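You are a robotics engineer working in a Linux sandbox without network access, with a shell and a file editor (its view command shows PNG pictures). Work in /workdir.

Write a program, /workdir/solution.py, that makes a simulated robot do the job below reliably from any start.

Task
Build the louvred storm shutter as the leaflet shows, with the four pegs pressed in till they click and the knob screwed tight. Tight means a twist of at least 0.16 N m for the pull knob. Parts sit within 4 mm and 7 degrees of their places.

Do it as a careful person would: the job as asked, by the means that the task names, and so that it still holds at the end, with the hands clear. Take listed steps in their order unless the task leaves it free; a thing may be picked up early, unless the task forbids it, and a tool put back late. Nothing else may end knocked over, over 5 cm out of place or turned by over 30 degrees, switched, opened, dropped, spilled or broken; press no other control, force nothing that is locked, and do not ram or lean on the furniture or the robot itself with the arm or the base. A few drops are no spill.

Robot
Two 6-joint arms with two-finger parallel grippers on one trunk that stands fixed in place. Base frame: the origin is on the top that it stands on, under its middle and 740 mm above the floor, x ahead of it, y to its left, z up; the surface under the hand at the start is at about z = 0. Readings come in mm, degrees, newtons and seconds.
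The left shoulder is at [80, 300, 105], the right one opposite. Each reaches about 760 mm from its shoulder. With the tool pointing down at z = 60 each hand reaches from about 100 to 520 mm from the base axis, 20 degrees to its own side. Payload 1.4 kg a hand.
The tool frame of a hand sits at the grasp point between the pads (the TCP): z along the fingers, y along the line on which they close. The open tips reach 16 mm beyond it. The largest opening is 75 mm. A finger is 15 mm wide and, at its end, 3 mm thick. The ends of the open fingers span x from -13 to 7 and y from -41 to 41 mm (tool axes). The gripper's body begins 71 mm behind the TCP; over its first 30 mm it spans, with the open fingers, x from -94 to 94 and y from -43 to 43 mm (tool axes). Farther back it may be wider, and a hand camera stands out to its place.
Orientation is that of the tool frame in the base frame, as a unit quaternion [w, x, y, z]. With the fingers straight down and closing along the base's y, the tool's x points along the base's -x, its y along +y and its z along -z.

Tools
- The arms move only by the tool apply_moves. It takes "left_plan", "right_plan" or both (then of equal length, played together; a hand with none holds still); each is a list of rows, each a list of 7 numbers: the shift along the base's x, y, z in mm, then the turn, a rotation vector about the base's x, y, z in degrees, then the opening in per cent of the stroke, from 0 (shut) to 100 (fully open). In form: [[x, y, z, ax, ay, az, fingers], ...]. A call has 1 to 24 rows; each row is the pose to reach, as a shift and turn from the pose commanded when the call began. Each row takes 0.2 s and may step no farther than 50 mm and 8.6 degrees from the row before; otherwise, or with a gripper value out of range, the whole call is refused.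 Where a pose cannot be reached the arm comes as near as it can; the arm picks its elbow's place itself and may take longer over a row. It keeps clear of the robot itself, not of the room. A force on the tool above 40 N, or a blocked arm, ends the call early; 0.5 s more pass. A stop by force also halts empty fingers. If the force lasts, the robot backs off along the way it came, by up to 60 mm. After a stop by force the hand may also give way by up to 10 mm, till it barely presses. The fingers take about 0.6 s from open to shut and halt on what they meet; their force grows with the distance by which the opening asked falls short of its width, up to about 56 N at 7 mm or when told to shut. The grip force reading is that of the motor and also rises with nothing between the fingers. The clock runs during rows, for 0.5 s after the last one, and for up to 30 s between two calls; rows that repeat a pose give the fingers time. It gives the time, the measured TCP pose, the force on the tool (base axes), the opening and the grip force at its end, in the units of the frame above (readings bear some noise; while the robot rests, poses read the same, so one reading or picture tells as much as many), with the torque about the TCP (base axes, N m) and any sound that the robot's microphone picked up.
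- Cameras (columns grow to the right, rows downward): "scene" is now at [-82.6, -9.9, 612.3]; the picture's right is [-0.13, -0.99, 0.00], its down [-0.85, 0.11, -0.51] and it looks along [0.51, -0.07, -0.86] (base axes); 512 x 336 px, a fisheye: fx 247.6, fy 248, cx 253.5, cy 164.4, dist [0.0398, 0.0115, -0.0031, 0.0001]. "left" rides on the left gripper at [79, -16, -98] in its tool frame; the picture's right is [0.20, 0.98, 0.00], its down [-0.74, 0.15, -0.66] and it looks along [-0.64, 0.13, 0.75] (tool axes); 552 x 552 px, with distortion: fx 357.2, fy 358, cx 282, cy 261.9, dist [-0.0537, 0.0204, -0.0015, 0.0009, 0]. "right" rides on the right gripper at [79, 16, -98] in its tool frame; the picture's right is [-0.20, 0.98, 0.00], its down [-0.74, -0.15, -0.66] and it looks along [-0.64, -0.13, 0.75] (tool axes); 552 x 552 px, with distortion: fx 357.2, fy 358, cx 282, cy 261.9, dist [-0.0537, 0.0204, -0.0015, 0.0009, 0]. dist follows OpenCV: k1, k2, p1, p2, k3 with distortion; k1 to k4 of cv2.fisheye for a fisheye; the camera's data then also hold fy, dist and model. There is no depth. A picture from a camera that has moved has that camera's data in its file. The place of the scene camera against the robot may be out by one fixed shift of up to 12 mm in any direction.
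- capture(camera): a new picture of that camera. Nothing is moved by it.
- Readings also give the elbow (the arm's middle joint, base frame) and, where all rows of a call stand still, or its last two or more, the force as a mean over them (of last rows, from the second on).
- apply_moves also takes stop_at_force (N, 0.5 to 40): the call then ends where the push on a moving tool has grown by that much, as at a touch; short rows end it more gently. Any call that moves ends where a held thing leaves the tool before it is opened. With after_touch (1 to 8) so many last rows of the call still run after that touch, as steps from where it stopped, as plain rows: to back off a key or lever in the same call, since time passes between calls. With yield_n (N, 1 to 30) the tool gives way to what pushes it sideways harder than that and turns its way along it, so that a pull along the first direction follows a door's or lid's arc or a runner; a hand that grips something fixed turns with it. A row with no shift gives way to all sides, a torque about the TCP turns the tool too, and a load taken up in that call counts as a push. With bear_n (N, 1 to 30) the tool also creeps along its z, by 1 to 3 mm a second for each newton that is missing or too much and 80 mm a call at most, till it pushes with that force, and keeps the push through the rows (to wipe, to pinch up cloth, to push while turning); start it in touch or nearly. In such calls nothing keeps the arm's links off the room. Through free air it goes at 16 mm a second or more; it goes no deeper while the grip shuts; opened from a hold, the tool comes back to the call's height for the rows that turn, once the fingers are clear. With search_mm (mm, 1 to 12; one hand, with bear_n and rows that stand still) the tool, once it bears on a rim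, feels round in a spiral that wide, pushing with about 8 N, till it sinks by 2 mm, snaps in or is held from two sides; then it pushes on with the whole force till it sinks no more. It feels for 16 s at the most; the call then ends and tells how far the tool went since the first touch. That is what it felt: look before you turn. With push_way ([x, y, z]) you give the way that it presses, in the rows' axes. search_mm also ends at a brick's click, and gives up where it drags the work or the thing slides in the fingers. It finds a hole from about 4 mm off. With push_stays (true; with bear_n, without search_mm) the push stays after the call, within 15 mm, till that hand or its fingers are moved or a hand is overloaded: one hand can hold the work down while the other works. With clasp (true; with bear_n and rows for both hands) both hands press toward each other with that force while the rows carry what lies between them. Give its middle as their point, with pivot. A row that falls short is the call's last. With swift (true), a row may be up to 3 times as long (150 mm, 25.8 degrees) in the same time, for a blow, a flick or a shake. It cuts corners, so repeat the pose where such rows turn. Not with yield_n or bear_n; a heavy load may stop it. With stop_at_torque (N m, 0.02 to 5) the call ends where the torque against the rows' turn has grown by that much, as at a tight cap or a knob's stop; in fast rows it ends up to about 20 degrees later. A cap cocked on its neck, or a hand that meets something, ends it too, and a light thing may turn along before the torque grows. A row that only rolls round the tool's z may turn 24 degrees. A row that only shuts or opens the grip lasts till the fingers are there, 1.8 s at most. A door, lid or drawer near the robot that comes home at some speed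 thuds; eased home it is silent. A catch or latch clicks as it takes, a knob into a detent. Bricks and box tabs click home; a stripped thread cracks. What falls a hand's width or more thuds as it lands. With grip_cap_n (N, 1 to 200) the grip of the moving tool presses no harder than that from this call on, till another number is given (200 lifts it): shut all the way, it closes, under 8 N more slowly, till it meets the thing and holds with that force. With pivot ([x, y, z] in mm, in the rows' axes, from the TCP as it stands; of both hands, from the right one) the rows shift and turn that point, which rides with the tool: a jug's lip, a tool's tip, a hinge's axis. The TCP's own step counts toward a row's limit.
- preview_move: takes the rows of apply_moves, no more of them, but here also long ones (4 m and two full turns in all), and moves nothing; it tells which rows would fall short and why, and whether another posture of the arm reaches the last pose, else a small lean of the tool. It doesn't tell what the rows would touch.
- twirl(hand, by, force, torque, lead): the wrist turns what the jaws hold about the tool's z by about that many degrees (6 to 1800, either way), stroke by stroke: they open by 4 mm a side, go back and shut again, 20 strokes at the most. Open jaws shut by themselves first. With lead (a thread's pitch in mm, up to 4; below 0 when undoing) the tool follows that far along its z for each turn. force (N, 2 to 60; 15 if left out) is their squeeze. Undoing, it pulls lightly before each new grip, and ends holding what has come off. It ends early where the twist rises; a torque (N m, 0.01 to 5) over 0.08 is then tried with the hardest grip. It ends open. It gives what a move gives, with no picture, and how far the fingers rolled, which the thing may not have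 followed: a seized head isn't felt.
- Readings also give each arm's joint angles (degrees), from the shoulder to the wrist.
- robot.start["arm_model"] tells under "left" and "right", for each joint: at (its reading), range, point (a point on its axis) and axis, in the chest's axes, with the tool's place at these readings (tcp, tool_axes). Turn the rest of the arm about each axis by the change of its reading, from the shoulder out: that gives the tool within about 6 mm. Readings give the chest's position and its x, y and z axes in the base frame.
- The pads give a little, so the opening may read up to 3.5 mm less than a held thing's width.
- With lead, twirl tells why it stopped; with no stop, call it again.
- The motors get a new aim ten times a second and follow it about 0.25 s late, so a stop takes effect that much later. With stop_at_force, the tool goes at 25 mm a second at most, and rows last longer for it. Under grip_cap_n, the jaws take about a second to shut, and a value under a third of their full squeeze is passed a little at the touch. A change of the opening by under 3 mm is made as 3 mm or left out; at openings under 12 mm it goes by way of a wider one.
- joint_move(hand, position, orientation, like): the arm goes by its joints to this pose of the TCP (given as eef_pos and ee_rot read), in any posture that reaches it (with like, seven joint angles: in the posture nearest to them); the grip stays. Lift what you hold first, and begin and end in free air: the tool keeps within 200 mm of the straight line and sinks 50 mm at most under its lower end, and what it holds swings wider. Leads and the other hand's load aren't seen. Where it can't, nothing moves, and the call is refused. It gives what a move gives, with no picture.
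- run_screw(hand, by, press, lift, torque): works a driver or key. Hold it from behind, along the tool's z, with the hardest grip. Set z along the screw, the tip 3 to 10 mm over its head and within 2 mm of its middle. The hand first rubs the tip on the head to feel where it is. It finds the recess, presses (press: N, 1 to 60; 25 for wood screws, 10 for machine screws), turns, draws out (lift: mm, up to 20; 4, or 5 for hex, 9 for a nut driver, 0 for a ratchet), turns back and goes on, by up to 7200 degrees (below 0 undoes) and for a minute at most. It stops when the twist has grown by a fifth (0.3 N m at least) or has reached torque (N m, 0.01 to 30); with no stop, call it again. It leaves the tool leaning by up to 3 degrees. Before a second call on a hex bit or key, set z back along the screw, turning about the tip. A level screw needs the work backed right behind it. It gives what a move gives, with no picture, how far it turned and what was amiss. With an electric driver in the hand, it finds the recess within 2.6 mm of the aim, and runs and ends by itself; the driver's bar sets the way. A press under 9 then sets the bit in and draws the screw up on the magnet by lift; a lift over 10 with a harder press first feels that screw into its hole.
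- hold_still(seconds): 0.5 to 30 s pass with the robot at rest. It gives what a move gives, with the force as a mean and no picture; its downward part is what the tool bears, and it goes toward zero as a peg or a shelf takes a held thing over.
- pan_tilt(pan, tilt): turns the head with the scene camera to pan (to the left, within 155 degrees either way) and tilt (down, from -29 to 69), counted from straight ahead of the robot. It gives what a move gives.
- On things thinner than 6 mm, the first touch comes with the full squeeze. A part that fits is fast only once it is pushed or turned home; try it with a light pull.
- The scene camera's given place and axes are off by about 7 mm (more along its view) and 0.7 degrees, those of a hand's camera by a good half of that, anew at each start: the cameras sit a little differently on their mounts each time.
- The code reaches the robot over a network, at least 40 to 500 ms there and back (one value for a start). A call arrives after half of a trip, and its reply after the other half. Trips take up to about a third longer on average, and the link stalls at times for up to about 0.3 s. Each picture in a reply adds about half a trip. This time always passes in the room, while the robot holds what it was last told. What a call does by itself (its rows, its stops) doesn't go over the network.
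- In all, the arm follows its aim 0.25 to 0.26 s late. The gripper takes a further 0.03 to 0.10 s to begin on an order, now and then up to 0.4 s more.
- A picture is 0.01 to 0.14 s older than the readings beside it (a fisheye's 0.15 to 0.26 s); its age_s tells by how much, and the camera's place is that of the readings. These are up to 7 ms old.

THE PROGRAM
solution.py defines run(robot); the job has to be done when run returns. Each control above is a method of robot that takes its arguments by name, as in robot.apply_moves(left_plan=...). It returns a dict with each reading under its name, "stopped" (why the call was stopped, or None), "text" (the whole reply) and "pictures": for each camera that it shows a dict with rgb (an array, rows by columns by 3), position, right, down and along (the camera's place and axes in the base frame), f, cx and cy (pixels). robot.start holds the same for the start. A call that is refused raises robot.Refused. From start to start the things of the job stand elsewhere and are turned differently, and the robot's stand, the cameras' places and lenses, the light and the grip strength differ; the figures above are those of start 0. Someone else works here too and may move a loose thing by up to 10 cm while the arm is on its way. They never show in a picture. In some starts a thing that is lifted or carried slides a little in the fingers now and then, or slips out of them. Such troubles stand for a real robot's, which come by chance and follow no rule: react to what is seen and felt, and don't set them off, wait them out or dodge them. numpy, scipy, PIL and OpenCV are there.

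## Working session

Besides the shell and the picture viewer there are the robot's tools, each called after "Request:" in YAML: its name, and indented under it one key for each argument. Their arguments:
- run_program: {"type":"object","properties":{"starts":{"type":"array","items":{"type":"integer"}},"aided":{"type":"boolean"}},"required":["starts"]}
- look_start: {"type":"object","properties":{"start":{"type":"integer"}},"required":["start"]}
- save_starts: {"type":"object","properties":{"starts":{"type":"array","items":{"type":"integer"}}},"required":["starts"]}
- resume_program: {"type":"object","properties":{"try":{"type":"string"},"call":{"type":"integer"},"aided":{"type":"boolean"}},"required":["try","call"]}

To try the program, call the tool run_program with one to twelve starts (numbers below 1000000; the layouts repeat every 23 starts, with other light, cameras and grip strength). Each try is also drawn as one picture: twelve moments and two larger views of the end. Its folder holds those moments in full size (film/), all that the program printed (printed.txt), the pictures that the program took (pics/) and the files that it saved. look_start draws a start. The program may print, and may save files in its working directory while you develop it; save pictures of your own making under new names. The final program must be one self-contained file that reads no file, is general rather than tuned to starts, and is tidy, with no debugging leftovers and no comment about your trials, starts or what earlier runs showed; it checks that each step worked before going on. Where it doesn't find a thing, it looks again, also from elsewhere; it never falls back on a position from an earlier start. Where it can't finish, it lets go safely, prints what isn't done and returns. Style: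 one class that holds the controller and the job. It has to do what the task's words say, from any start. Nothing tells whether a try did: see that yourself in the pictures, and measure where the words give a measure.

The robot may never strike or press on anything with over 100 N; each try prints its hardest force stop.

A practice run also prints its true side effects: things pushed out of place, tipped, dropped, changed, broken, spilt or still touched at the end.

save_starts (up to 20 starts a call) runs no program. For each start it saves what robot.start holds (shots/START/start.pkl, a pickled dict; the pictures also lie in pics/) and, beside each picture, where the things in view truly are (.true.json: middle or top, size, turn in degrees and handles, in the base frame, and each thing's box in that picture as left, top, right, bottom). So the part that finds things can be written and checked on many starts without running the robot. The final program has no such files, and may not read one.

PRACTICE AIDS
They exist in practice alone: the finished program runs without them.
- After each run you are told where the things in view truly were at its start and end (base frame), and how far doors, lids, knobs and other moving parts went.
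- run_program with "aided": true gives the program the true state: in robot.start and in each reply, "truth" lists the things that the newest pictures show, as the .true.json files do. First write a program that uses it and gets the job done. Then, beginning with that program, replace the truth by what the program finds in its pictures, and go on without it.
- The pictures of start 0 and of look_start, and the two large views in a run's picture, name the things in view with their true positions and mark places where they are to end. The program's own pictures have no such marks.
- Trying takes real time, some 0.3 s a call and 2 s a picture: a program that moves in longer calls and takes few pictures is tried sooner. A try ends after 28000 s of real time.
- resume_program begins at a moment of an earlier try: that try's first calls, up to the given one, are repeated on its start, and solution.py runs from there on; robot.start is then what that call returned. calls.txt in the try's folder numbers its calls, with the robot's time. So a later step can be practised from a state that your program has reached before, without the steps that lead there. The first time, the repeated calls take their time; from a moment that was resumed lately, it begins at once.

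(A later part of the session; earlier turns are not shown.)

```bash
cd /workdir/dev; cat p3_things.py p4_arm.py
```

```text
# ---------------------------------------------------------------- the parts and the gripper

RAIL_TOP, COMB_TOP, COMB_FLOOR, STUD_TOP = 49.4, 41.6, 6.3, 59.0
SLOT_PITCH, SLOT_LEAN = 34.0, 40.0
PEG_STARTED, KNOB_GRIP, TIGHT = 11.8, 12.0, 0.28
PEG_HOLES = [np.array([89.25 * a, 136.2 * b, COMB_TOP]) for a in (1, -1) for b in (1, -1)]
PECKS = np.array([[0, 0], [2.3, 0], [-2.3, 0], [0, 2], [0, -2], [4.6, 0], [-4.6, 0],
                  [2.7, 2.7], [-2.7, 2.7], [-2.7, -2.7], [2.7, -2.7]])
CAMERA_MOUNT = pose_of([78.6, 16.3, -97.9], [-0.203, 0.9792, 0], [-0.6432, -0.1333, 0.754])


def frame_solids():
    """The frame, its origin on the bench under its middle, its left end towards y."""
    def wall(slot, outline):
        return [(y - SLOT_PITCH * slot, z) for y, z in outline]

    upper = [(121.3, COMB_FLOOR - 0.01), (95.8, 36.7), (94.1, COMB_TOP)]
    lower = [(111.9, COMB_FLOOR - 0.01), (84.3, 39.2), (78.6, COMB_TOP)]
    teeth = [upper + [(149, 6), (149, COMB_TOP)], wall(6, lower) + [(-149, 6), (-149, COMB_TOP)]]
    teeth += [wall(slot, lower) + wall(slot + 1, upper) for slot in range(6)]
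    solids = []
    for s in (1, -1):
        comb = [s * 78.3, s * 101]
        solids += [box([s * 100.4, s * 115], [-170, 170], [0, RAIL_TOP]),
                   box([-115, 115], [s * 148.5, s * 170], [0, RAIL_TOP]), box(comb, [-149, 149], [0, COMB_FLOOR])]
        solids += [prism(tooth, comb) for tooth in teeth]
    return solids


def gripper_solids(hand, width):
    """Fingers, carriage and body in the tool's frame; the left gripper mirrors the right one."""
    waist = [[-28.4, 0.8, -11.8], [6.7, 0.75, -11.8], [6.7, 7.5, -11.8], [-22.4, 4.8, -11.8]]
    tip = waist + [[6.7, 0, 15], [-4.2, 0, 15], [6.7, 2.8, 15], [-4.2, 2.8, 15], [-17, 0.05, 1]]
    solids = [box([-20, 6.7], np.array([-23.1, 35.4]) - width / 2, [-64, -70]), box([-94, 0], [-44, 37], [-70.8, -100])]
    for s, thick, top in ((1, 26.1, -62.2), (-1, 23.1, -65)):
        root = waist + [[6.7, 22.9, -48.6], [6.7, thick, -56.6], [6.7, thick, top], [6.7, 4.1, top],
                        [-62.3, 3.15, -48.8], [-72.3, 4.65, top], [-30, thick - 2, top]]
        solids += [(np.array(piece) + Y * width / 2) * [1, s, 1] for piece in (tip, root)]
    return [solid * [1, -SIDE[hand], 1] for solid in solids]


def nominal_mount(hand):
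    return CAMERA_MOUNT if hand == "right" else np.diag([1, -1, 1, 1.0]) @ CAMERA_MOUNT @ np.diag([-1, 1, 1, 1.0])


TIP_CORNERS = np.array([[6.7, 0, 15], [-4.2, 0, 15], [-17, 0, 1]])
PAD = np.array([0, 0, 9.0])


class Grasp:
    """A way to hold a part: the tool's pose in the part's frame, the width held, and what speaks against it."""

    def __init__(self, pose, width, cost=0.0, final=True):
        self.pose, self.width, self.cost, self.final = pose, width, cost, final
        self.opening = width + 18


def pinches(spot, down, along, depth, width, pitches, best=0, cost=0.0, final=False):
    """Grasps that reach depth beyond spot, the camera towards along and raised by each pitch.

    Only a final grasp serves to put the part in its seat; the others serve to turn it or pass it on.
    """
    grasps = []
    for pitch in pitches:
        c, s = math.cos(math.radians(pitch)), math.sin(math.radians(pitch))
        T = pose_of(spot, along * c - down * s, down * c + along * s) @ shift(-PAD)
        T = shift(down * (depth - ((apply(T, TIP_CORNERS) - spot) @ down).max())) @ T
        grasps.append(Grasp(T, width, cost + (pitch - best) ** 2 / 500, final))
    return grasps


class Kind(Shape):
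    """A kind of thing to be found: how many there are, and the poses in which one can lie on the bench.

    A part also has the turns that leave it looking the same, and its grasps.
    """

    def __init__(self, name, count, colour, solids, rests=(np.eye(4),), turns=(np.eye(4),), grasps=(), **options):
        super().__init__(colour, solids, **options)
        self.name, self.count, self.turns, self.grasps = name, count, np.array(turns), grasps
        self.rests = [shift(-Z * apply(T, self.corners)[:, 2].min()) @ T for T in rests]
        self.round = len(turns) > 4


FLIPS, ROLLS = [np.eye(4), turn(X * 180), turn(Y * 180), turn(Z * 180)], fan(Z, range(0, 360, 15))
FRAME = Kind("frame", 1, "teal", frame_solids(), step=4.0, holes=[(hole, 4.4, 1) for hole in PEG_HOLES])
SLAT = Kind("slat", 7, "white", [box([-98.5, 98.5], [-2.8, 2.8], [-20.6, 20.6])], fan(X, (90, 0)), FLIPS,
            pinches(np.array([43.5, 0, 20.5]), -Z, X, 16, 6, range(-50, 31, 10), -5, final=True)
            + pinches(np.array([18, 0, 20.5]), -Z, X, 16, 6, range(-20, 21, 10), cost=2.5, final=True)
            + pinches(np.array([-20, 0, 20.5]), -Z, X, 16, 6, range(-20, 21, 20), cost=2.5)
            + pinches(np.array([43.5, 3, 0]), -Y, X, 5, 41, range(-45, 31, 15)), enough=15)
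STRIP = Kind("cover strip", 2, "yellow", [box([-147, 147], [-10, 10], [-6.1, 6.1])], fan(X, (0, 90)), FLIPS,
             pinches(np.array([85, 0, 6]), -Z, X, 5.5, 20, range(-30, 31, 10), final=True)
             + pinches(np.array([45, 0, 6]), -Z, X, 10, 20, range(-45, 31, 15))
             + pinches(np.array([45, 10, 0]), -Y, X, 14, 12, range(-45, 31, 15))
             + pinches(np.array([132, 0, 6]), -Z, X, 10, 20, (-48, -35, -20, 0, 20), -20, cost=2)
             + pinches(np.array([132, 10, 0]), -Y, X, 14, 12, (-48, -35, -20, 0, 20), -20, cost=2)
             + [Grasp(turn(X * slant) @ grasp.pose, 21, 4, False) for slant in (-16, 16) for x in (45, 132)
                for grasp in pinches(np.array([x, 0, 6]), -Z, X, 7.5, 20, (-35, -15))],
             holes=[(np.array([x, 0, 6.1 * up]), 4.5, up) for x in (-136.2, 136.2) for up in (1, -1)])
PEG = Kind("peg", 4, "brown", [lathe([(8, -7.6), (8, 5), (5.5, 8)]), lathe([(2.6, -33), (4, -29.3), (4, -7)])],
           fan(Y, (-90, 180)), ROLLS,
           pinches(np.array([8, 0, -1]), -X, -Z, 15, 16, (30, 35), 35, final=True)
           + pinches(np.array([8, 0, -1]), -X, Z, 15, 16, (-40, -44, -48), -40, final=True)
           + pinches(np.array([8, 0, -1]), -X, -Z, 15, 16, (-48, *range(-40, 21, 10)))
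           + pinches(np.array([8, 0, -1]), -X, Z, 15, 16, range(-30, 31, 10))
           + pinches(np.array([8, 0, -12.5]), -X, Y, 15, 41, (-48, *range(-40, 31, 10)), cost=1.5)
           + pinches(np.array([8, 0, -12.5]), -X, -Y, 15, 41, (-48, *range(-40, 31, 10)), cost=1.5)
           + pinches(np.array([8, 0, -27]), -X, -Z, 15, 8, (-49,), cost=3)
           + [grasp for s in (1, -1) for grasp in pinches(np.array([8, 5 * s, -12.5]), -X, s * Y, 12, 41, (-50.5,), cost=5)]
           + [Grasp(turn(X * slew) @ grasp.pose, 18, grasp.cost + 2.5, False) for slew in (-25, 25) for s in (1, -1)
              for grasp in pinches(np.array([8, 0, -1]), -X, s * Z, 15, 16, range(-30, 31, 10))],
           step=1.5, enough=12)
PEG_PRESSES = pinches(np.array([0, 0, 8]), -Z, X, 11, 16, range(-40, 11, 10))
KNOB = Kind("knob", 1, "yellow", [lathe([(14, -0.2), (14, 10), (8.6, 14)]), lathe([(9, -14), (9, 0.5)])],
            fan(Y, (0, -70, 180)), ROLLS,
            pinches(np.array([0, 0, 5]), -Z, X, 7, 28, (0,), final=True)
            + pinches(np.array([0, 0, 5]), -Z, X, 10, 28, (-51, -48, *range(-45, 46, 10)), cost=0.3)
            + pinches(np.array([0, 0, 5]), Z, X, 7.5, 28, range(-45, 41, 15), cost=0.3),
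            step=1.5, enough=15)
PARTS = SLAT, STRIP, PEG, KNOB
# For a part let go in its seat, in its own axes: how well its place is known, and how far off it may be (mm, degrees).
SEATED = {SLAT: (([0.7, 0.7, 2], [1, 1.5, 0.5]), [25, 4, 3.5, 12, 2.5, 3]),
          STRIP: (([2, 2, 0.5], [0.5, 0.2, 0.5]), [3, 4, 2.5, 4, 4, 4]),
          PEG: (([2, 2, 3], 3), [6, 6, 16, 10, 10, 10]),
          KNOB: (([1, 1, 2], 2), [3, 3, 9, 8, 8, 8])}
RACK_SLOTS = [shift([0, 31 * n, 28.5]) for n in range(-3, 4)]
RACK = Kind("rack of slats", 1, "white", [apply(slot, SLAT.corners) for slot in RACK_SLOTS], step=4.0)
RACK.rests = [np.eye(4)]
BLOCK = Kind("peg block", 1, "pale", [box([-95, 95], [-25, 25], [0, 22])])
REST = Kind("rest", 1, "pale", [box([x - 8, x + 8], [-50, 50], [0, 14]) for x in (-90, 90)]
            + [box([-90, 90], [-8, 8], [0, 10])])
LEAFLET = Shape("white", [box([-215, 215], [-5, 120], [0, 312])], 1000.0)
HOLDER = Shape("pale", [box([-70, 70], [-111, 111], [0, 22])])
BATTENS = Shape("pale", [box([s * 115, s * 131], [-95, 95], [0, 20]) for s in (1, -1)]
                + [box([-65, 65], [s * 170, s * 186], [0, 20]) for s in (1, -1)], 100.0)
STUD = Shape("dark", [box([-4, 4], [155, 163], [RAIL_TOP, STUD_TOP])])
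WALL = Shape("wood", [box([-900, 900], [-100, 0], [0, 900])], 1000.0)
TRUNK = Shape("dark", [box([-120, 25], [-44, 44], [0, 700])]
              + [box([5, 115], [y - 55, y + 55], [0, 88]) for y in (-300, 300)], 100.0)
GUARDED = Shape("dark", [box([-135, 55], [-73, 73], [0, 700])]
                + [box([60 - x, 60 + x], [side - y, side + y], [-60, z]) for side in (-300, 300)
                   for x, y, z in ((80, 129, 60), (57, 57, 117))], 1000.0)

CELL = 2.0
MAP = np.stack(np.meshgrid(np.arange(-80, 780, CELL), np.arange(-1100, 1100, CELL), 0, indexing="ij"), -1)[:, :, 0]


# ---------------------------------------------------------------- what is known of an arm and of the room

FINGER_BALLS = np.array(
    [[x, r, z, r] for x, z, r in (
        (5.3, 13.6, 1.4), (1.2, 13.6, 1.4), (-3.4, 13.6, 1.4), (4.6, 7, 2.1), (-2, 7, 2.1), (-9, 7, 1.8), (4, 0, 2.7),
        (-6, 0, 2.5), (-15, 0, 2), (3.3, -9, 3.5), (-10, -9, 3.1), (-22.5, -9, 2.8), (1.2, -20, 5.5), (-14, -20, 4.5),
        (-31, -21, 4), (-1.5, -32, 8), (-22, -32, 6), (-44, -35, 5.5), (-4.5, -46, 11), (-28, -46, 9), (-57, -45, 7),
        (-6, -58, 13), (-35, -58, 11), (-71, -54, 9))] + [[-89, y, -57, 5] for y in (7, 18)])
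BODY_BALLS = np.array([[x, y, -87, 17] for x in (-16, -47, -78) for y in (-28, 0, 28)]
                      + [[-44, 0, z, 38] for z in (-118, -145, -172)]
                      + [[15, 4, -117, 11], [48, 10, -112, 11], [86, 17, -107, 19]], float)
TOOL_BALLS = 2 * len(FINGER_BALLS) + len(BODY_BALLS)
LINK_BALLS = [(4, 3, 0.5, 36), (4, 3, 1, 38), (3, 2, 0.2, 34), (3, 2, 0.4, 34), (3, 2, 0.6, 36), (3, 2, 0.8, 42),
              (3, 2, 1, 50), (2, 1, 0.25, 42), (2, 1, 0.5, 40), (2, 1, 0.75, 40), (2, 1, 1, 48)]


def gravity_torques(hand, q):
    """The torque (N m) that the arm's weight puts on each joint."""
    T, points, axes = arm_chain(hand, q)
    centres = np.vstack([(points[1:4] + points[2:5]) / 2, points[4], apply(T, [0, 0, -110])])
    weights = np.triu(np.ones((6, 5)), -1) * [1.2, 1.0, 0.45, 0.4, 0.9] * -9.81e-3
    moments = weights @ centres - weights.sum(1)[:, None] * points
    return (cross(moments, Z) * axes).sum(1)


def tool_balls(hand, width, T):
    """Balls (x, y, z, radius) that fill the gripper at the pose T."""
    finger = FINGER_BALLS + [0, width / 2, 0, 0]
    balls = np.vstack([finger, finger * [1, -1, 1, 1], BODY_BALLS * [1, -SIDE[hand], 1, 1]])
    balls[:, :3] = apply(T, balls[:, :3])
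    return balls


def steepest(T):
    """The steepest way up for a tool at T in the plane of its pads."""
    return unit(Z - T[:3, 1] * T[2, 1])


def between(balls, others):
    """The least gap between two sets of balls."""
    return float((cdist(balls[:, :3], others[:, :3]) - balls[:, 3:] - others[:, 3]).min())


class Thing:
    """Something on the bench: its shape, where it is taken to be, and whether a hand's camera saw it there."""

    def __init__(self, shape, pose):
        self.shape, self.pose, self.score = shape, pose, 0.0
        self.sure = self.shaky = False

    def lowest(self):
        return apply(self.pose, self.shape.corners)[:, 2].min()

    def bounds(self):
        return apply(self.pose, self.shape.boxes.reshape(-1, 3))

    def doubt(self, mm):
        """The covariance of its pose if its points may be off by about so much, but not off the bench."""
        squares = self.shape.corners ** 2
        levers = np.sqrt((squares.sum(1)[:, None] - squares).max(0))
        degrees = np.minimum(np.degrees(0.6 * mm / levers), 12 if self.shape.round else 3)
        if self.shape not in PARTS:
            return spread(self.pose, [mm, mm, 0.4], degrees * [0.05, 0.05, 1])
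        doubt = spread(self.pose, mm, degrees)
        if self.lowest() < 1.5 and self.shape.round:
            doubt[2, 2] = 0.1
        return doubt

    def ground(self):
        """Lifts each end that seems sunk into the bench."""
        heights = apply(self.pose, self.shape.corners)[:, 2]
        ahead, behind = (min(heights[self.shape.corners[:, 0] * s > 0].min(), 0) for s in (1, -1))
        tilt = cross(self.pose[:3, 0], Z) * math.degrees((behind - ahead) / (2 * self.shape.radius))
        self.pose = nudged(self.pose, np.append(np.zeros(3), tilt))
        self.pose[2, 3] -= min(self.lowest(), 0)


class Arm:
    """An arm's readings, command and load, with running estimates of its friction and of its errors.

    The errors are the state of a Kalman filter, six numbers each: joint offsets, a share of them that
    changes with posture, the joints' give under gravity, the step of the base and the step of the tool.
    """
    SPREADS = np.array([[1.5] * 6, [0.12] * 6, [0.01, 0.08, 0.08, 0.25, 0.3, 0.1], [10, 10, 5, 1, 1, 1],
                        [1, 1, 1, 0.3, 0.3, 0.3]])
    FRICTION = np.array([0.46, 0.45, 1.0, 1.45, 1.25, 1.0])
    SAG = np.array([0, -0.17, -0.17, 0, 0, 0])
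    STIFFNESS = np.array([80.0, 80.0, 80.0, 10.0, 10.0, 10.0])
    BACKLASH = np.array([0.18, 0.06, 0.04, 0.06, 0.08, 0.06])

    def __init__(self, hand):
        self.hand, self.mount = hand, nominal_mount(hand)
        self.errors, self.doubt = np.zeros((5, 6)), np.diag(self.SPREADS.ravel() ** 2)
        self.errors[2, 3:5] = 0.55
        self.base = self.tool = np.eye(4)
        self.q = self.aim = self.load = self.hold = self.grasp = None
        self.way, self.extra_lag = np.zeros(6), np.zeros((2, 6))
        self.width = self.opening = 75.0
        self.aim_known, self.barred, self.views, self.trail = False, [], [], []

    def read(self, q, width):
        moved = np.abs(q - (q if self.q is None else self.q)).sum()
        if moved > 0.3:
            keep = np.ones((5, 6))
            keep[1] = 0.8 * math.exp(-moved / 60)
            self.errors *= keep
            self.doubt *= np.outer(keep, keep)
            self.doubt += np.diag(((1 - keep ** 2) * self.SPREADS ** 2).ravel())
        self.q, self.width = q, width
        self.carry()

    def carry(self):
        if self.load:
            self.load.pose = self.pose() @ self.hold

    def bend(self, q):
        offset, drift, give = self.errors[:3]
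        return offset + drift + give * gravity_torques(self.hand, q + offset) - self.BACKLASH * self.way

    def pose(self):
        return self.base @ forward(self.hand, self.q + self.bend(self.q)) @ self.tool

    def joints(self, T, rough=False):
        """The readings at which the tool truly has this pose; rough ones can be had for an array of poses."""
        q = joints_for(self.hand, inverse(self.base) @ T @ inverse(self.tool))
        return q - (self.errors[0] if rough or np.isnan(q).any() else self.bend(q - self.errors[0]))

    def slopes(self, point):
        """The step, about this point, that the tool makes for one unit of each error."""
        T = self.pose()
        J = jacobian(self.hand, self.q + self.errors[0])
        return carried(point - T[:3, 3]) @ np.hstack([
            J, J, J * gravity_torques(self.hand, self.q), carried(T[:3, 3] - arm_base(self.hand)),
            np.kron(np.eye(2), T[:3, :3])])

    def correct(self, change):
        self.errors += change.reshape(5, 6)
        self.base = nudged(shift(arm_base(self.hand)), self.errors[3]) @ shift(-arm_base(self.hand))
        self.tool = nudged(np.eye(4), self.errors[4])
        self.carry()

    def lag(self, q, way):
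        """By how much each joint's command has to lead it when it turns that way."""
        friction = self.FRICTION + [0, 0.115 * abs(gravity_torques(self.hand, q)[1]), 0, 0, 0, 0]
        return self.SAG + way * (friction + np.where(way > 0, *self.extra_lag))

    def learn_lag(self, goal, moving):
        short = np.clip((goal - self.q) * self.way, -0.4, 0.4) * moving
        self.extra_lag += 0.55 * short * np.array([self.way > 0, self.way < 0])
        self.extra_lag = np.clip(self.extra_lag, -0.6 * self.FRICTION, 0.9 * self.FRICTION)

    def balls(self, q, width, load=None):
        """Balls (x, y, z, radius) that fill the gripper, the arm and, last, the load (shape, pose in hand)."""
        T, points, _ = arm_chain(self.hand, q + self.errors[0] + self.errors[1])
        balls = [tool_balls(self.hand, width, T @ self.tool),
                 [[*(points[a] + (points[b] - points[a]) * f), r] for a, b, f, r in LINK_BALLS]]
        if load:
            outline = apply(T @ self.tool @ load[1], load[0].points[::1 + len(load[0].points) // 30])
            balls.append(np.column_stack([outline, np.zeros(len(outline))]))
        balls = np.vstack(balls)
        balls[:, :3] = apply(self.base, balls[:, :3])
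        return balls

    def cargo(self):
        return self.load and (self.load.shape, self.hold)


class Room:
    """The obstacles that one arm has to mind: boxes round things, the bench, and balls of the other arm."""

    def __init__(self, arm, things, balls=None, margin=0.0):
        boxes = [(inverse(thing.pose), low, high) for thing in things for low, high in thing.shape.boxes]
        self.axes = np.vstack([T[:3, :3] for T, _, _ in boxes]).T
        self.middles = np.concatenate([(low + high) / 2 - T[:3, 3] for T, low, high in boxes])
        self.halves = np.concatenate([(high - low) / 2 for _, low, high in boxes])
        self.arm, self.other, self.margin = arm, balls, margin

    def distances(self, points):
        """From each point to the nearest box; below zero within one."""
        beyond = (np.abs(points @ self.axes - self.middles) - self.halves).reshape(len(points), -1, 3)
        return (np.sqrt((np.maximum(beyond, 0) ** 2).sum(2)) + np.minimum(beyond.max(2), 0)).min(1)

    def clearance(self, q, width, load=None):
        """The least gap round the arm at these joint angles; the fingertips may brush the bench."""
        balls = self.arm.balls(q, width, load)
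        arm_end = TOOL_BALLS + len(LINK_BALLS)
        own, moving = balls[arm_end - 3:arm_end], np.delete(balls, range(TOOL_BALLS, arm_end), 0)
        free = np.delete(balls, [arm_end - 2, arm_end - 1], 0)
        heights, fingers = free[:, 2] - free[:, 3], 2 * len(FINGER_BALLS)
        gap = min((self.distances(free[:, :3]) - free[:, 3]).min(), 4 * (heights[:fingers].min() + 2),
                  heights[fingers:].min(), between(moving, own))
        return gap if self.other is None else min(gap, between(balls, self.other) - self.margin)
```

```bash
cd /workdir/dev; cat p5_motion.py
```

```text
# ---------------------------------------------------------------- the controller and the job

class Setback(Exception):
    """A step did not work out; the job takes stock and has another go."""


class Place:
    """Where a part is taken or let go, with its equivalent poses there."""

    def __init__(self, kind, pose):
        if kind.round and abs(pose[2, 2]) < 0.9:
            lying = min(kind.rests, key=lambda rest: abs(rest[2, 2]))
            pose = pose_of(pose[:3, 3], Z, unit(pose[:3, 2] * [1, 1, 0]) * lying[2, 0] + lying[2, 2] * Z)
        elif kind.round:
            pose = pose_of(pose[:3, 3], X, pose[2, 2] * Z)
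        self.kind, self.pose, self.poses = kind, pose, pose @ kind.turns

    def away(self, T):
        """The shift by which a tool at T lifts the part away: out of a slot or hole, or else backwards too."""
        if self.kind is SLAT:
            return 60 * steepest(T)
        return 40 * Z if self.pose[2, 3] > COMB_TOP else 30 * (Z - T[:3, 2])


class Seat(Place):
    """Where a part belongs (home), over the seats beneath it; it is let go so many millimetres short of that."""

    def __init__(self, name, kind, home, up, short, lift, beneath=()):
        super().__init__(kind, shift(up * short) @ home)
        self.name, self.home, self.up, self.lift, self.beneath = name, home, up, lift, beneath
        self.part, self.done = None, False

    def away(self, T):
        return self.up * self.lift

    def misfit(self, part):
        """The step from home to where the part is, in the axes of the part."""
        pose = max(inverse(self.home) @ part.pose @ self.kind.turns, key=np.trace)
        return gap(np.eye(4), pose) * [1, 1, 1, 1, 1, not self.kind.round]

    def offset(self):
        """At a peg's seat: by how much the strip's hole lies beside the frame's."""
        holes = apply(self.beneath[0].part.pose, np.outer([-136.2, 136.2], X))
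        return min((holes - self.home[:3, 3]) * [1, 1, 0], key=length)

    def holds(self, part):
        threaded = self.kind is not PEG or length(self.offset()) < 8
        return threaded and (np.abs(self.misfit(part)) < SEATED[self.kind][1]).all()


class ShutterBuilder:
    """Finds the parts, moves the arms and builds the shutter."""

    def __init__(self, robot):
        self.robot, self.random = robot, np.random.default_rng(0)
        self.arms = [Arm(hand) for hand in HANDS]
        self.things, self.seats, self.guard = [Thing(TRUNK, np.eye(4))], [], Room(None, [Thing(GUARDED, np.eye(4))])
        self.frame, self.bench = None, np.ones(MAP.shape[:2], bool)
        self.balances, self.grippers, self.slots, self.lost = {}, {}, [], set()
        self.outlooks, self.mirages = itertools.cycle([(0, 0), (-20, -55), (15, 0), (0, -55), (-20, 0)]), []
        self.scene_error, self.clicked, self.attempt, self.fussy = 0.0, False, 1, True
        self.take_readings(robot.start)

    # ------------------------------------------------------------ moving

    def take_readings(self, reply):
        for arm in self.arms:
            arm.read(np.delete(reply[arm.hand + "_joint angles"], 2), reply[arm.hand + "_width"])
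        self.clicked |= "snap" in reply["text"] or "click" in reply["text"]
        return reply

    def other(self, arm):
        return self.arms[arm is self.arms[0]]

    def reset_aim(self, arm):
        """Makes the arm's command known exactly, by sending it to where it is."""
        arm.aim = forward(arm.hand, arm.q + arm.lag(arm.q, np.zeros(6)))
        x, y, z, w = Rotation.from_matrix(arm.aim[:3, :3]).as_quat().tolist()
        try:
            self.take_readings(self.robot.joint_move(hand=arm.hand, position=arm.aim[:3, 3].tolist(),
                                                     orientation=[w, x, y, z], like=np.insert(arm.q, 2, 0).tolist()))
            arm.aim_known = True
        except self.robot.Refused:
            pass

    def play(self, arm, aims, **options):
        """Commands these joint angles, one set a row, and gives the last reply."""
        poses = [forward(arm.hand, q) for q in aims]
        while poses:
            steps = [gap(arm.aim, T) for T in poses[:24]]
            steps = list(itertools.takewhile(lambda step: length(step[3:]) < 110, steps))
            rows = [[*step.tolist(), arm.opening / 0.75] for step in steps]
            try:
                reply = self.take_readings(self.robot.apply_moves(**{arm.hand + "_plan": rows}, **options))
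            except self.robot.Refused as refusal:
                self.reset_aim(arm)
                raise Setback(f"a move of the {arm.hand} arm was refused: {refusal}") from None
            arm.aim, poses = poses[len(rows) - 1], poses[len(rows):]
            if reply["stopped"] or "out of reach" in reply["text"]:
                for each in self.arms if reply["stopped"] else [arm]:
                    each.aim, each.aim_known = forward(each.hand, each.q), False
                arm.barred.append(arm.q)
                raise Setback(f"the {arm.hand} arm was stopped: {reply['stopped'] or 'out of reach'}")
        return reply

    def sweep(self, arm, aims, pace=1.0, **options):
        """Eases the command along these joint angles; at pace 1 the rows are as long as they may be."""
        aims = [joints_for(arm.hand, arm.aim), *aims]
        fine = np.vstack([aims[0]] + [np.linspace(a, b, int(np.abs(b - a).max() / 2) + 2)[1:]
                                      for a, b in zip(aims, aims[1:])])
        poses = [forward(arm.hand, q) for q in fine]
        sizes = [max(length(step[:3]) / 44, length(step[3:]) / 7) for step in map(gap, poses, poses[1:])]
        progress = np.cumsum([0, *np.maximum(sizes, np.abs(np.diff(fine, axis=0)).max(1) / 9) + 1e-6])
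        t = np.linspace(0, 1, math.ceil(1.5 * progress[-1] / pace) + 1)[1:]
        at = progress[-1] * np.append(t * t * (3 - 2 * t), 1)
        return self.play(arm, np.column_stack([np.interp(at, progress, column) for column in fine.T]), **options)

    def follow(self, arm, path, pace=1.0, free=True):
        """Takes the joints through the path, each commanded ahead by its friction; a slow move takes that up first."""
        aims, last = [], arm.q
        lead = joints_for(arm.hand, arm.aim) - arm.q
        for q in path:
            moving = np.abs(q - last) > 0.07
            arm.way = np.where(moving, np.sign(q - last), arm.way)
            lead = np.where(moving, arm.lag(q, arm.way), lead)
            if pace < 0.35 and not aims:
                aims.append(last + lead)
            last = np.where(moving, q, last)
            aims.append(last + lead)
        reply = self.sweep(arm, aims, pace)
        if free and arm.aim_known:
            arm.learn_lag(path[-1], moving)
        return reply

    def glide(self, arm, goal, pace=0.3, free=True):
        """Takes the tool along a straight line."""
        start = arm.pose()
        step = gap(start, goal)
        count = math.ceil(max(length(step[:3]) / 4, length(step[3:]) / 1.5, 1))
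        path = [arm.joints(nudged(start, step * (n + 1) / count)) for n in range(count)]
        if min(map(joint_room, path)) < min(1.0, joint_room(arm.q) - 1):
            raise Setback(f"the {arm.hand} arm cannot reach")
        return self.follow(arm, path, pace, free)

    def rise(self, arm, step):
        """Shifts the tool by the step, or by as much of it as the joints allow."""
        goals = [shift(step * share) @ arm.pose() for share in (1.0, 0.8, 0.6, 0.4)]
        self.glide(arm, next((T for T in goals if joint_room(arm.joints(T)) > 1), goals[-1]), 0.4, free=False)

    def settle(self, arm, goal, tolerance=0.8):
        """Brings the tool to within so many millimetres of the goal, or as near as the joints' friction lets it."""
        for count in range(10):
            step = gap(arm.pose(), goal)
            if max(length(step[:3]), 3 * length(step[3:])) < tolerance + 0.04 * count ** 2:
                return
            self.glide(arm, goal, 0.5)

    def grip(self, arm, opening, **options):
        """Sets the fingers' opening (mm), with the joints' commands slack so that the arm stays put."""
        arm.opening = opening
        self.play(arm, [arm.q + arm.lag(arm.q, np.zeros(6))] * 4, **options)

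    # ------------------------------------------------------------ finding ways

    def room(self, arm, without=(), margin=None):
        """What the arm has to mind; the other arm counts only if a margin round it is given."""
        other, without = self.other(arm), [*without, *(each.load for each in self.arms)]
        balls = None if margin is None else other.balls(other.q, other.width, other.cargo())
        return Room(arm, [thing for thing in self.things if thing not in without], balls, margin)

    def balks(self, arm, path, opening):
        """For each leg of a path: whether the robot would hold the arm back there, to keep clear of itself."""
        rows, count = [[0.0] * 7], 24 // len(path)
        for a, b in zip([arm.q, *path], path):
            for q in np.linspace(a, b, count + 1)[1:]:
                step = gap(arm.aim, forward(arm.hand, q + arm.lag(q, np.sign(b - a))))
                rotvec = min(step[3:], step[3:] - 360 * unit(step[3:]), key=lambda v: length(v - rows[-1][3:6]))
                rows.append([*step[:3].tolist(), *rotvec.tolist(), opening / 0.75])
        try:
            text = self.robot.preview_move(**{arm.hand + "_plan": rows[1:]})["text"]
        except self.robot.Refused:
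            text = ""
        short = re.search(r"short: row ([\d, ]+).*would meet", text)
        return np.isin(range(len(path)), [(int(row) - 1) // count for row in short[1].split(",")] if short else [])

    def balks_at(self, arm, postures, opening):
        """The same for the steps between these postures, wherever the arm is now."""
        above = np.array([postures[0][0], -20, 90, 70, 90, postures[0][5]])
        return self.balks(arm, [above, *postures], opening)[2:]

    def route(self, arm, goal, room, berth=30):
        """Joint angles that lead to the goal, so many millimetres clear of everything on the way; or None."""
        width, load, ends = arm.opening if not arm.load else arm.width, arm.cargo(), (arm.q, goal)
        tight = [(forward(arm.hand, q)[:3, 3], room.clearance(q, width, load)) for q in ends]
        weights = np.array([1.0, 1.0, 0.8, 0.45, 0.4, 0.3])

        def clear(a, b):
            for q in np.linspace(a, b, int(np.abs((b - a) * weights).sum() / 2.5) + 2)[1:]:
                place = forward(arm.hand, q)[:3, 3]
                if joint_room(q) < min(4, joint_room(a), joint_room(b)) - 0.5:
                    return False
                eased = [(length(place - end), end[2], clearance) for end, clearance in tight]
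                if place[2] < min(110, *(z + 0.3 * far - 6 for far, z, _ in eased)):
                    return False
                if room.clearance(q, width, load) < min(berth, *(gap + 0.15 * far - 4 for far, _, gap in eased)):
                    return False
            return True

        nodes = [*ends] + [q - np.array(lift) for q in ends
                           for lift in ([0, 7, 0, 0, 0, 0], [0, 18, 0, -8, 0, 0], [0, 35, -8, -20, 0, 0])]
        nodes += [np.array([q[0], *fold, 90, roll]) for q in ends for fold in FOLDS for roll in (arm.q[5], goal[5])]
        nodes += arm.trail[-6:]
        for _ in range(900 // berth):
            nodes.append(arm.q + (goal - arm.q) * self.random.uniform(size=6)
                         + self.random.normal([0, -20, 0, 0, 0, 0], [15, 15, 20, 20, 20, 20]))
        nodes = np.array(nodes[:2] + [q for q in nodes[2:] if joint_room(q) > 4])
        costs = cdist(nodes * weights, nodes * weights) + 3
        for _ in range(6):
            path = cheapest_path(costs, lambda a, b: costs[a, b] if clear(nodes[a], nodes[b]) else math.inf, 300)
            if path is None:
                break
            barred = np.flatnonzero(self.balks(arm, nodes[path[1:]], width))
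            if not len(barred):
                return nodes[path[1:]]
            costs[path[barred[0]], path[barred[0] + 1]] = math.inf
        return None

    def travel(self, arm, goal, together=False):
        """Takes the arm to these joint angles; the other arm makes way unless the two work together."""
        if joint_room(goal) < 1:
            raise Setback(f"the {arm.hand} arm cannot reach")
        if not together:
            self.make_way(arm, np.linspace(arm.q, goal, 5))
        for margin, berth in ((12, 30), (12, 15)) if together else ((45, 30), (20, 30), (20, 15)):
            path = self.route(arm, goal, self.room(arm, margin=margin), berth)
            if path is not None:
                break
            if not together:
                self.make_way(arm, np.linspace(arm.q, goal, 5), math.inf)
        else:
            raise Setback(f"the {arm.hand} arm finds no free way")
        arm.trail += [arm.q, *path[:-1]]
        self.follow(arm, path)
        if not arm.aim_known or np.abs(arm.q - goal).max() > 2:
            self.reset_aim(arm)
            self.follow(arm, [goal], 0.5)

    def make_way(self, arm, postures, near=130.0):
        """Folds the other arm out of the way if it is near this one in any of these postures."""
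        other, mine = self.other(arm), np.vstack([arm.balls(q, arm.width, arm.cargo()) for q in postures])

        def crowding(q):
            balls = other.balls(q, other.width, other.cargo())
            return np.exp(-(cdist(balls[:, :3], mine[:, :3]) - balls[:, 3:] - mine[:, 3]).min(1) / 30).sum()

        if between(mine, other.balls(other.q, other.width, other.cargo())) < near:
            goals = [np.array([azimuth, *FOLDS[0], 90, 0.0]) for azimuth in (0, -35, -70, 35)]
            for goal in sorted(goals, key=lambda q: crowding(q) + abs(q[0]) / 1000):
                path = self.route(other, goal, self.room(other, margin=30)) if crowding(goal) < 0.8 * crowding(other.q) else None
                if path is not None:
                    self.follow(other, path)
                    return

    def ease(self, arm, tools):
        """For an array of tool poses: how awkward they are by the joints' limits and the bench alone; inf if barred."""
        q = arm.joints(tools, rough=True)
        body = tool_balls(arm.hand, 30, np.eye(4))
        body = body[body[:, 2] < -50]
        height = (tools[..., 2, :3] @ body[:, :3].T + tools[..., 2, 3:] - body[:, 3]).min(-1)
        slack = np.where((height > 0) & (tools[..., 2, 2] < 0), joint_room(q), 0)
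        return np.where(slack > 4, 15 / np.maximum(slack, 1) + (q[..., 5] / 150) ** 2, np.inf)

    def effort(self, arm, room, T, aways, width):
        """How awkward it is to work at the tool pose T and to leave by these shifts; inf where it cannot be done."""
        tools = np.array([shift(away) @ T for away in (np.zeros(3), *aways)])
        awkward = self.ease(arm, tools).max()
        if awkward == math.inf:
            return math.inf
        postures = arm.joints(tools, rough=True)
        clearance = min(room.clearance(q, width) for q in postures)
        balls = np.vstack([tool_balls(arm.hand, width, forward(arm.hand, q)) for q in postures])
        guarded = (self.guard.distances(balls[:, :3]) - balls[:, 3]).min()
        if clearance < -2:
            return math.inf
        if guarded < 20 or postures[:, 2].max() > 130:
            inward = shift(12 * unit((arm_base(arm.hand) - T[:3, 3]) * [1, 1, 0])) @ tools[1::-1]
            balks = self.balks_at(arm, [postures[-1], *postures, *arm.joints(inward, rough=True)], width)
            if balks[:-2].any():
                return math.inf
            awkward += 4 * balks[-2:].any()
        awkward += 2 / (1 + clearance) if clearance > 0 else 2 - 3 * clearance
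        return awkward + max(12 - guarded, 0) / 4 + sum(6 * math.exp(-length(postures[0] - q) / 20) for q in arm.barred)
```

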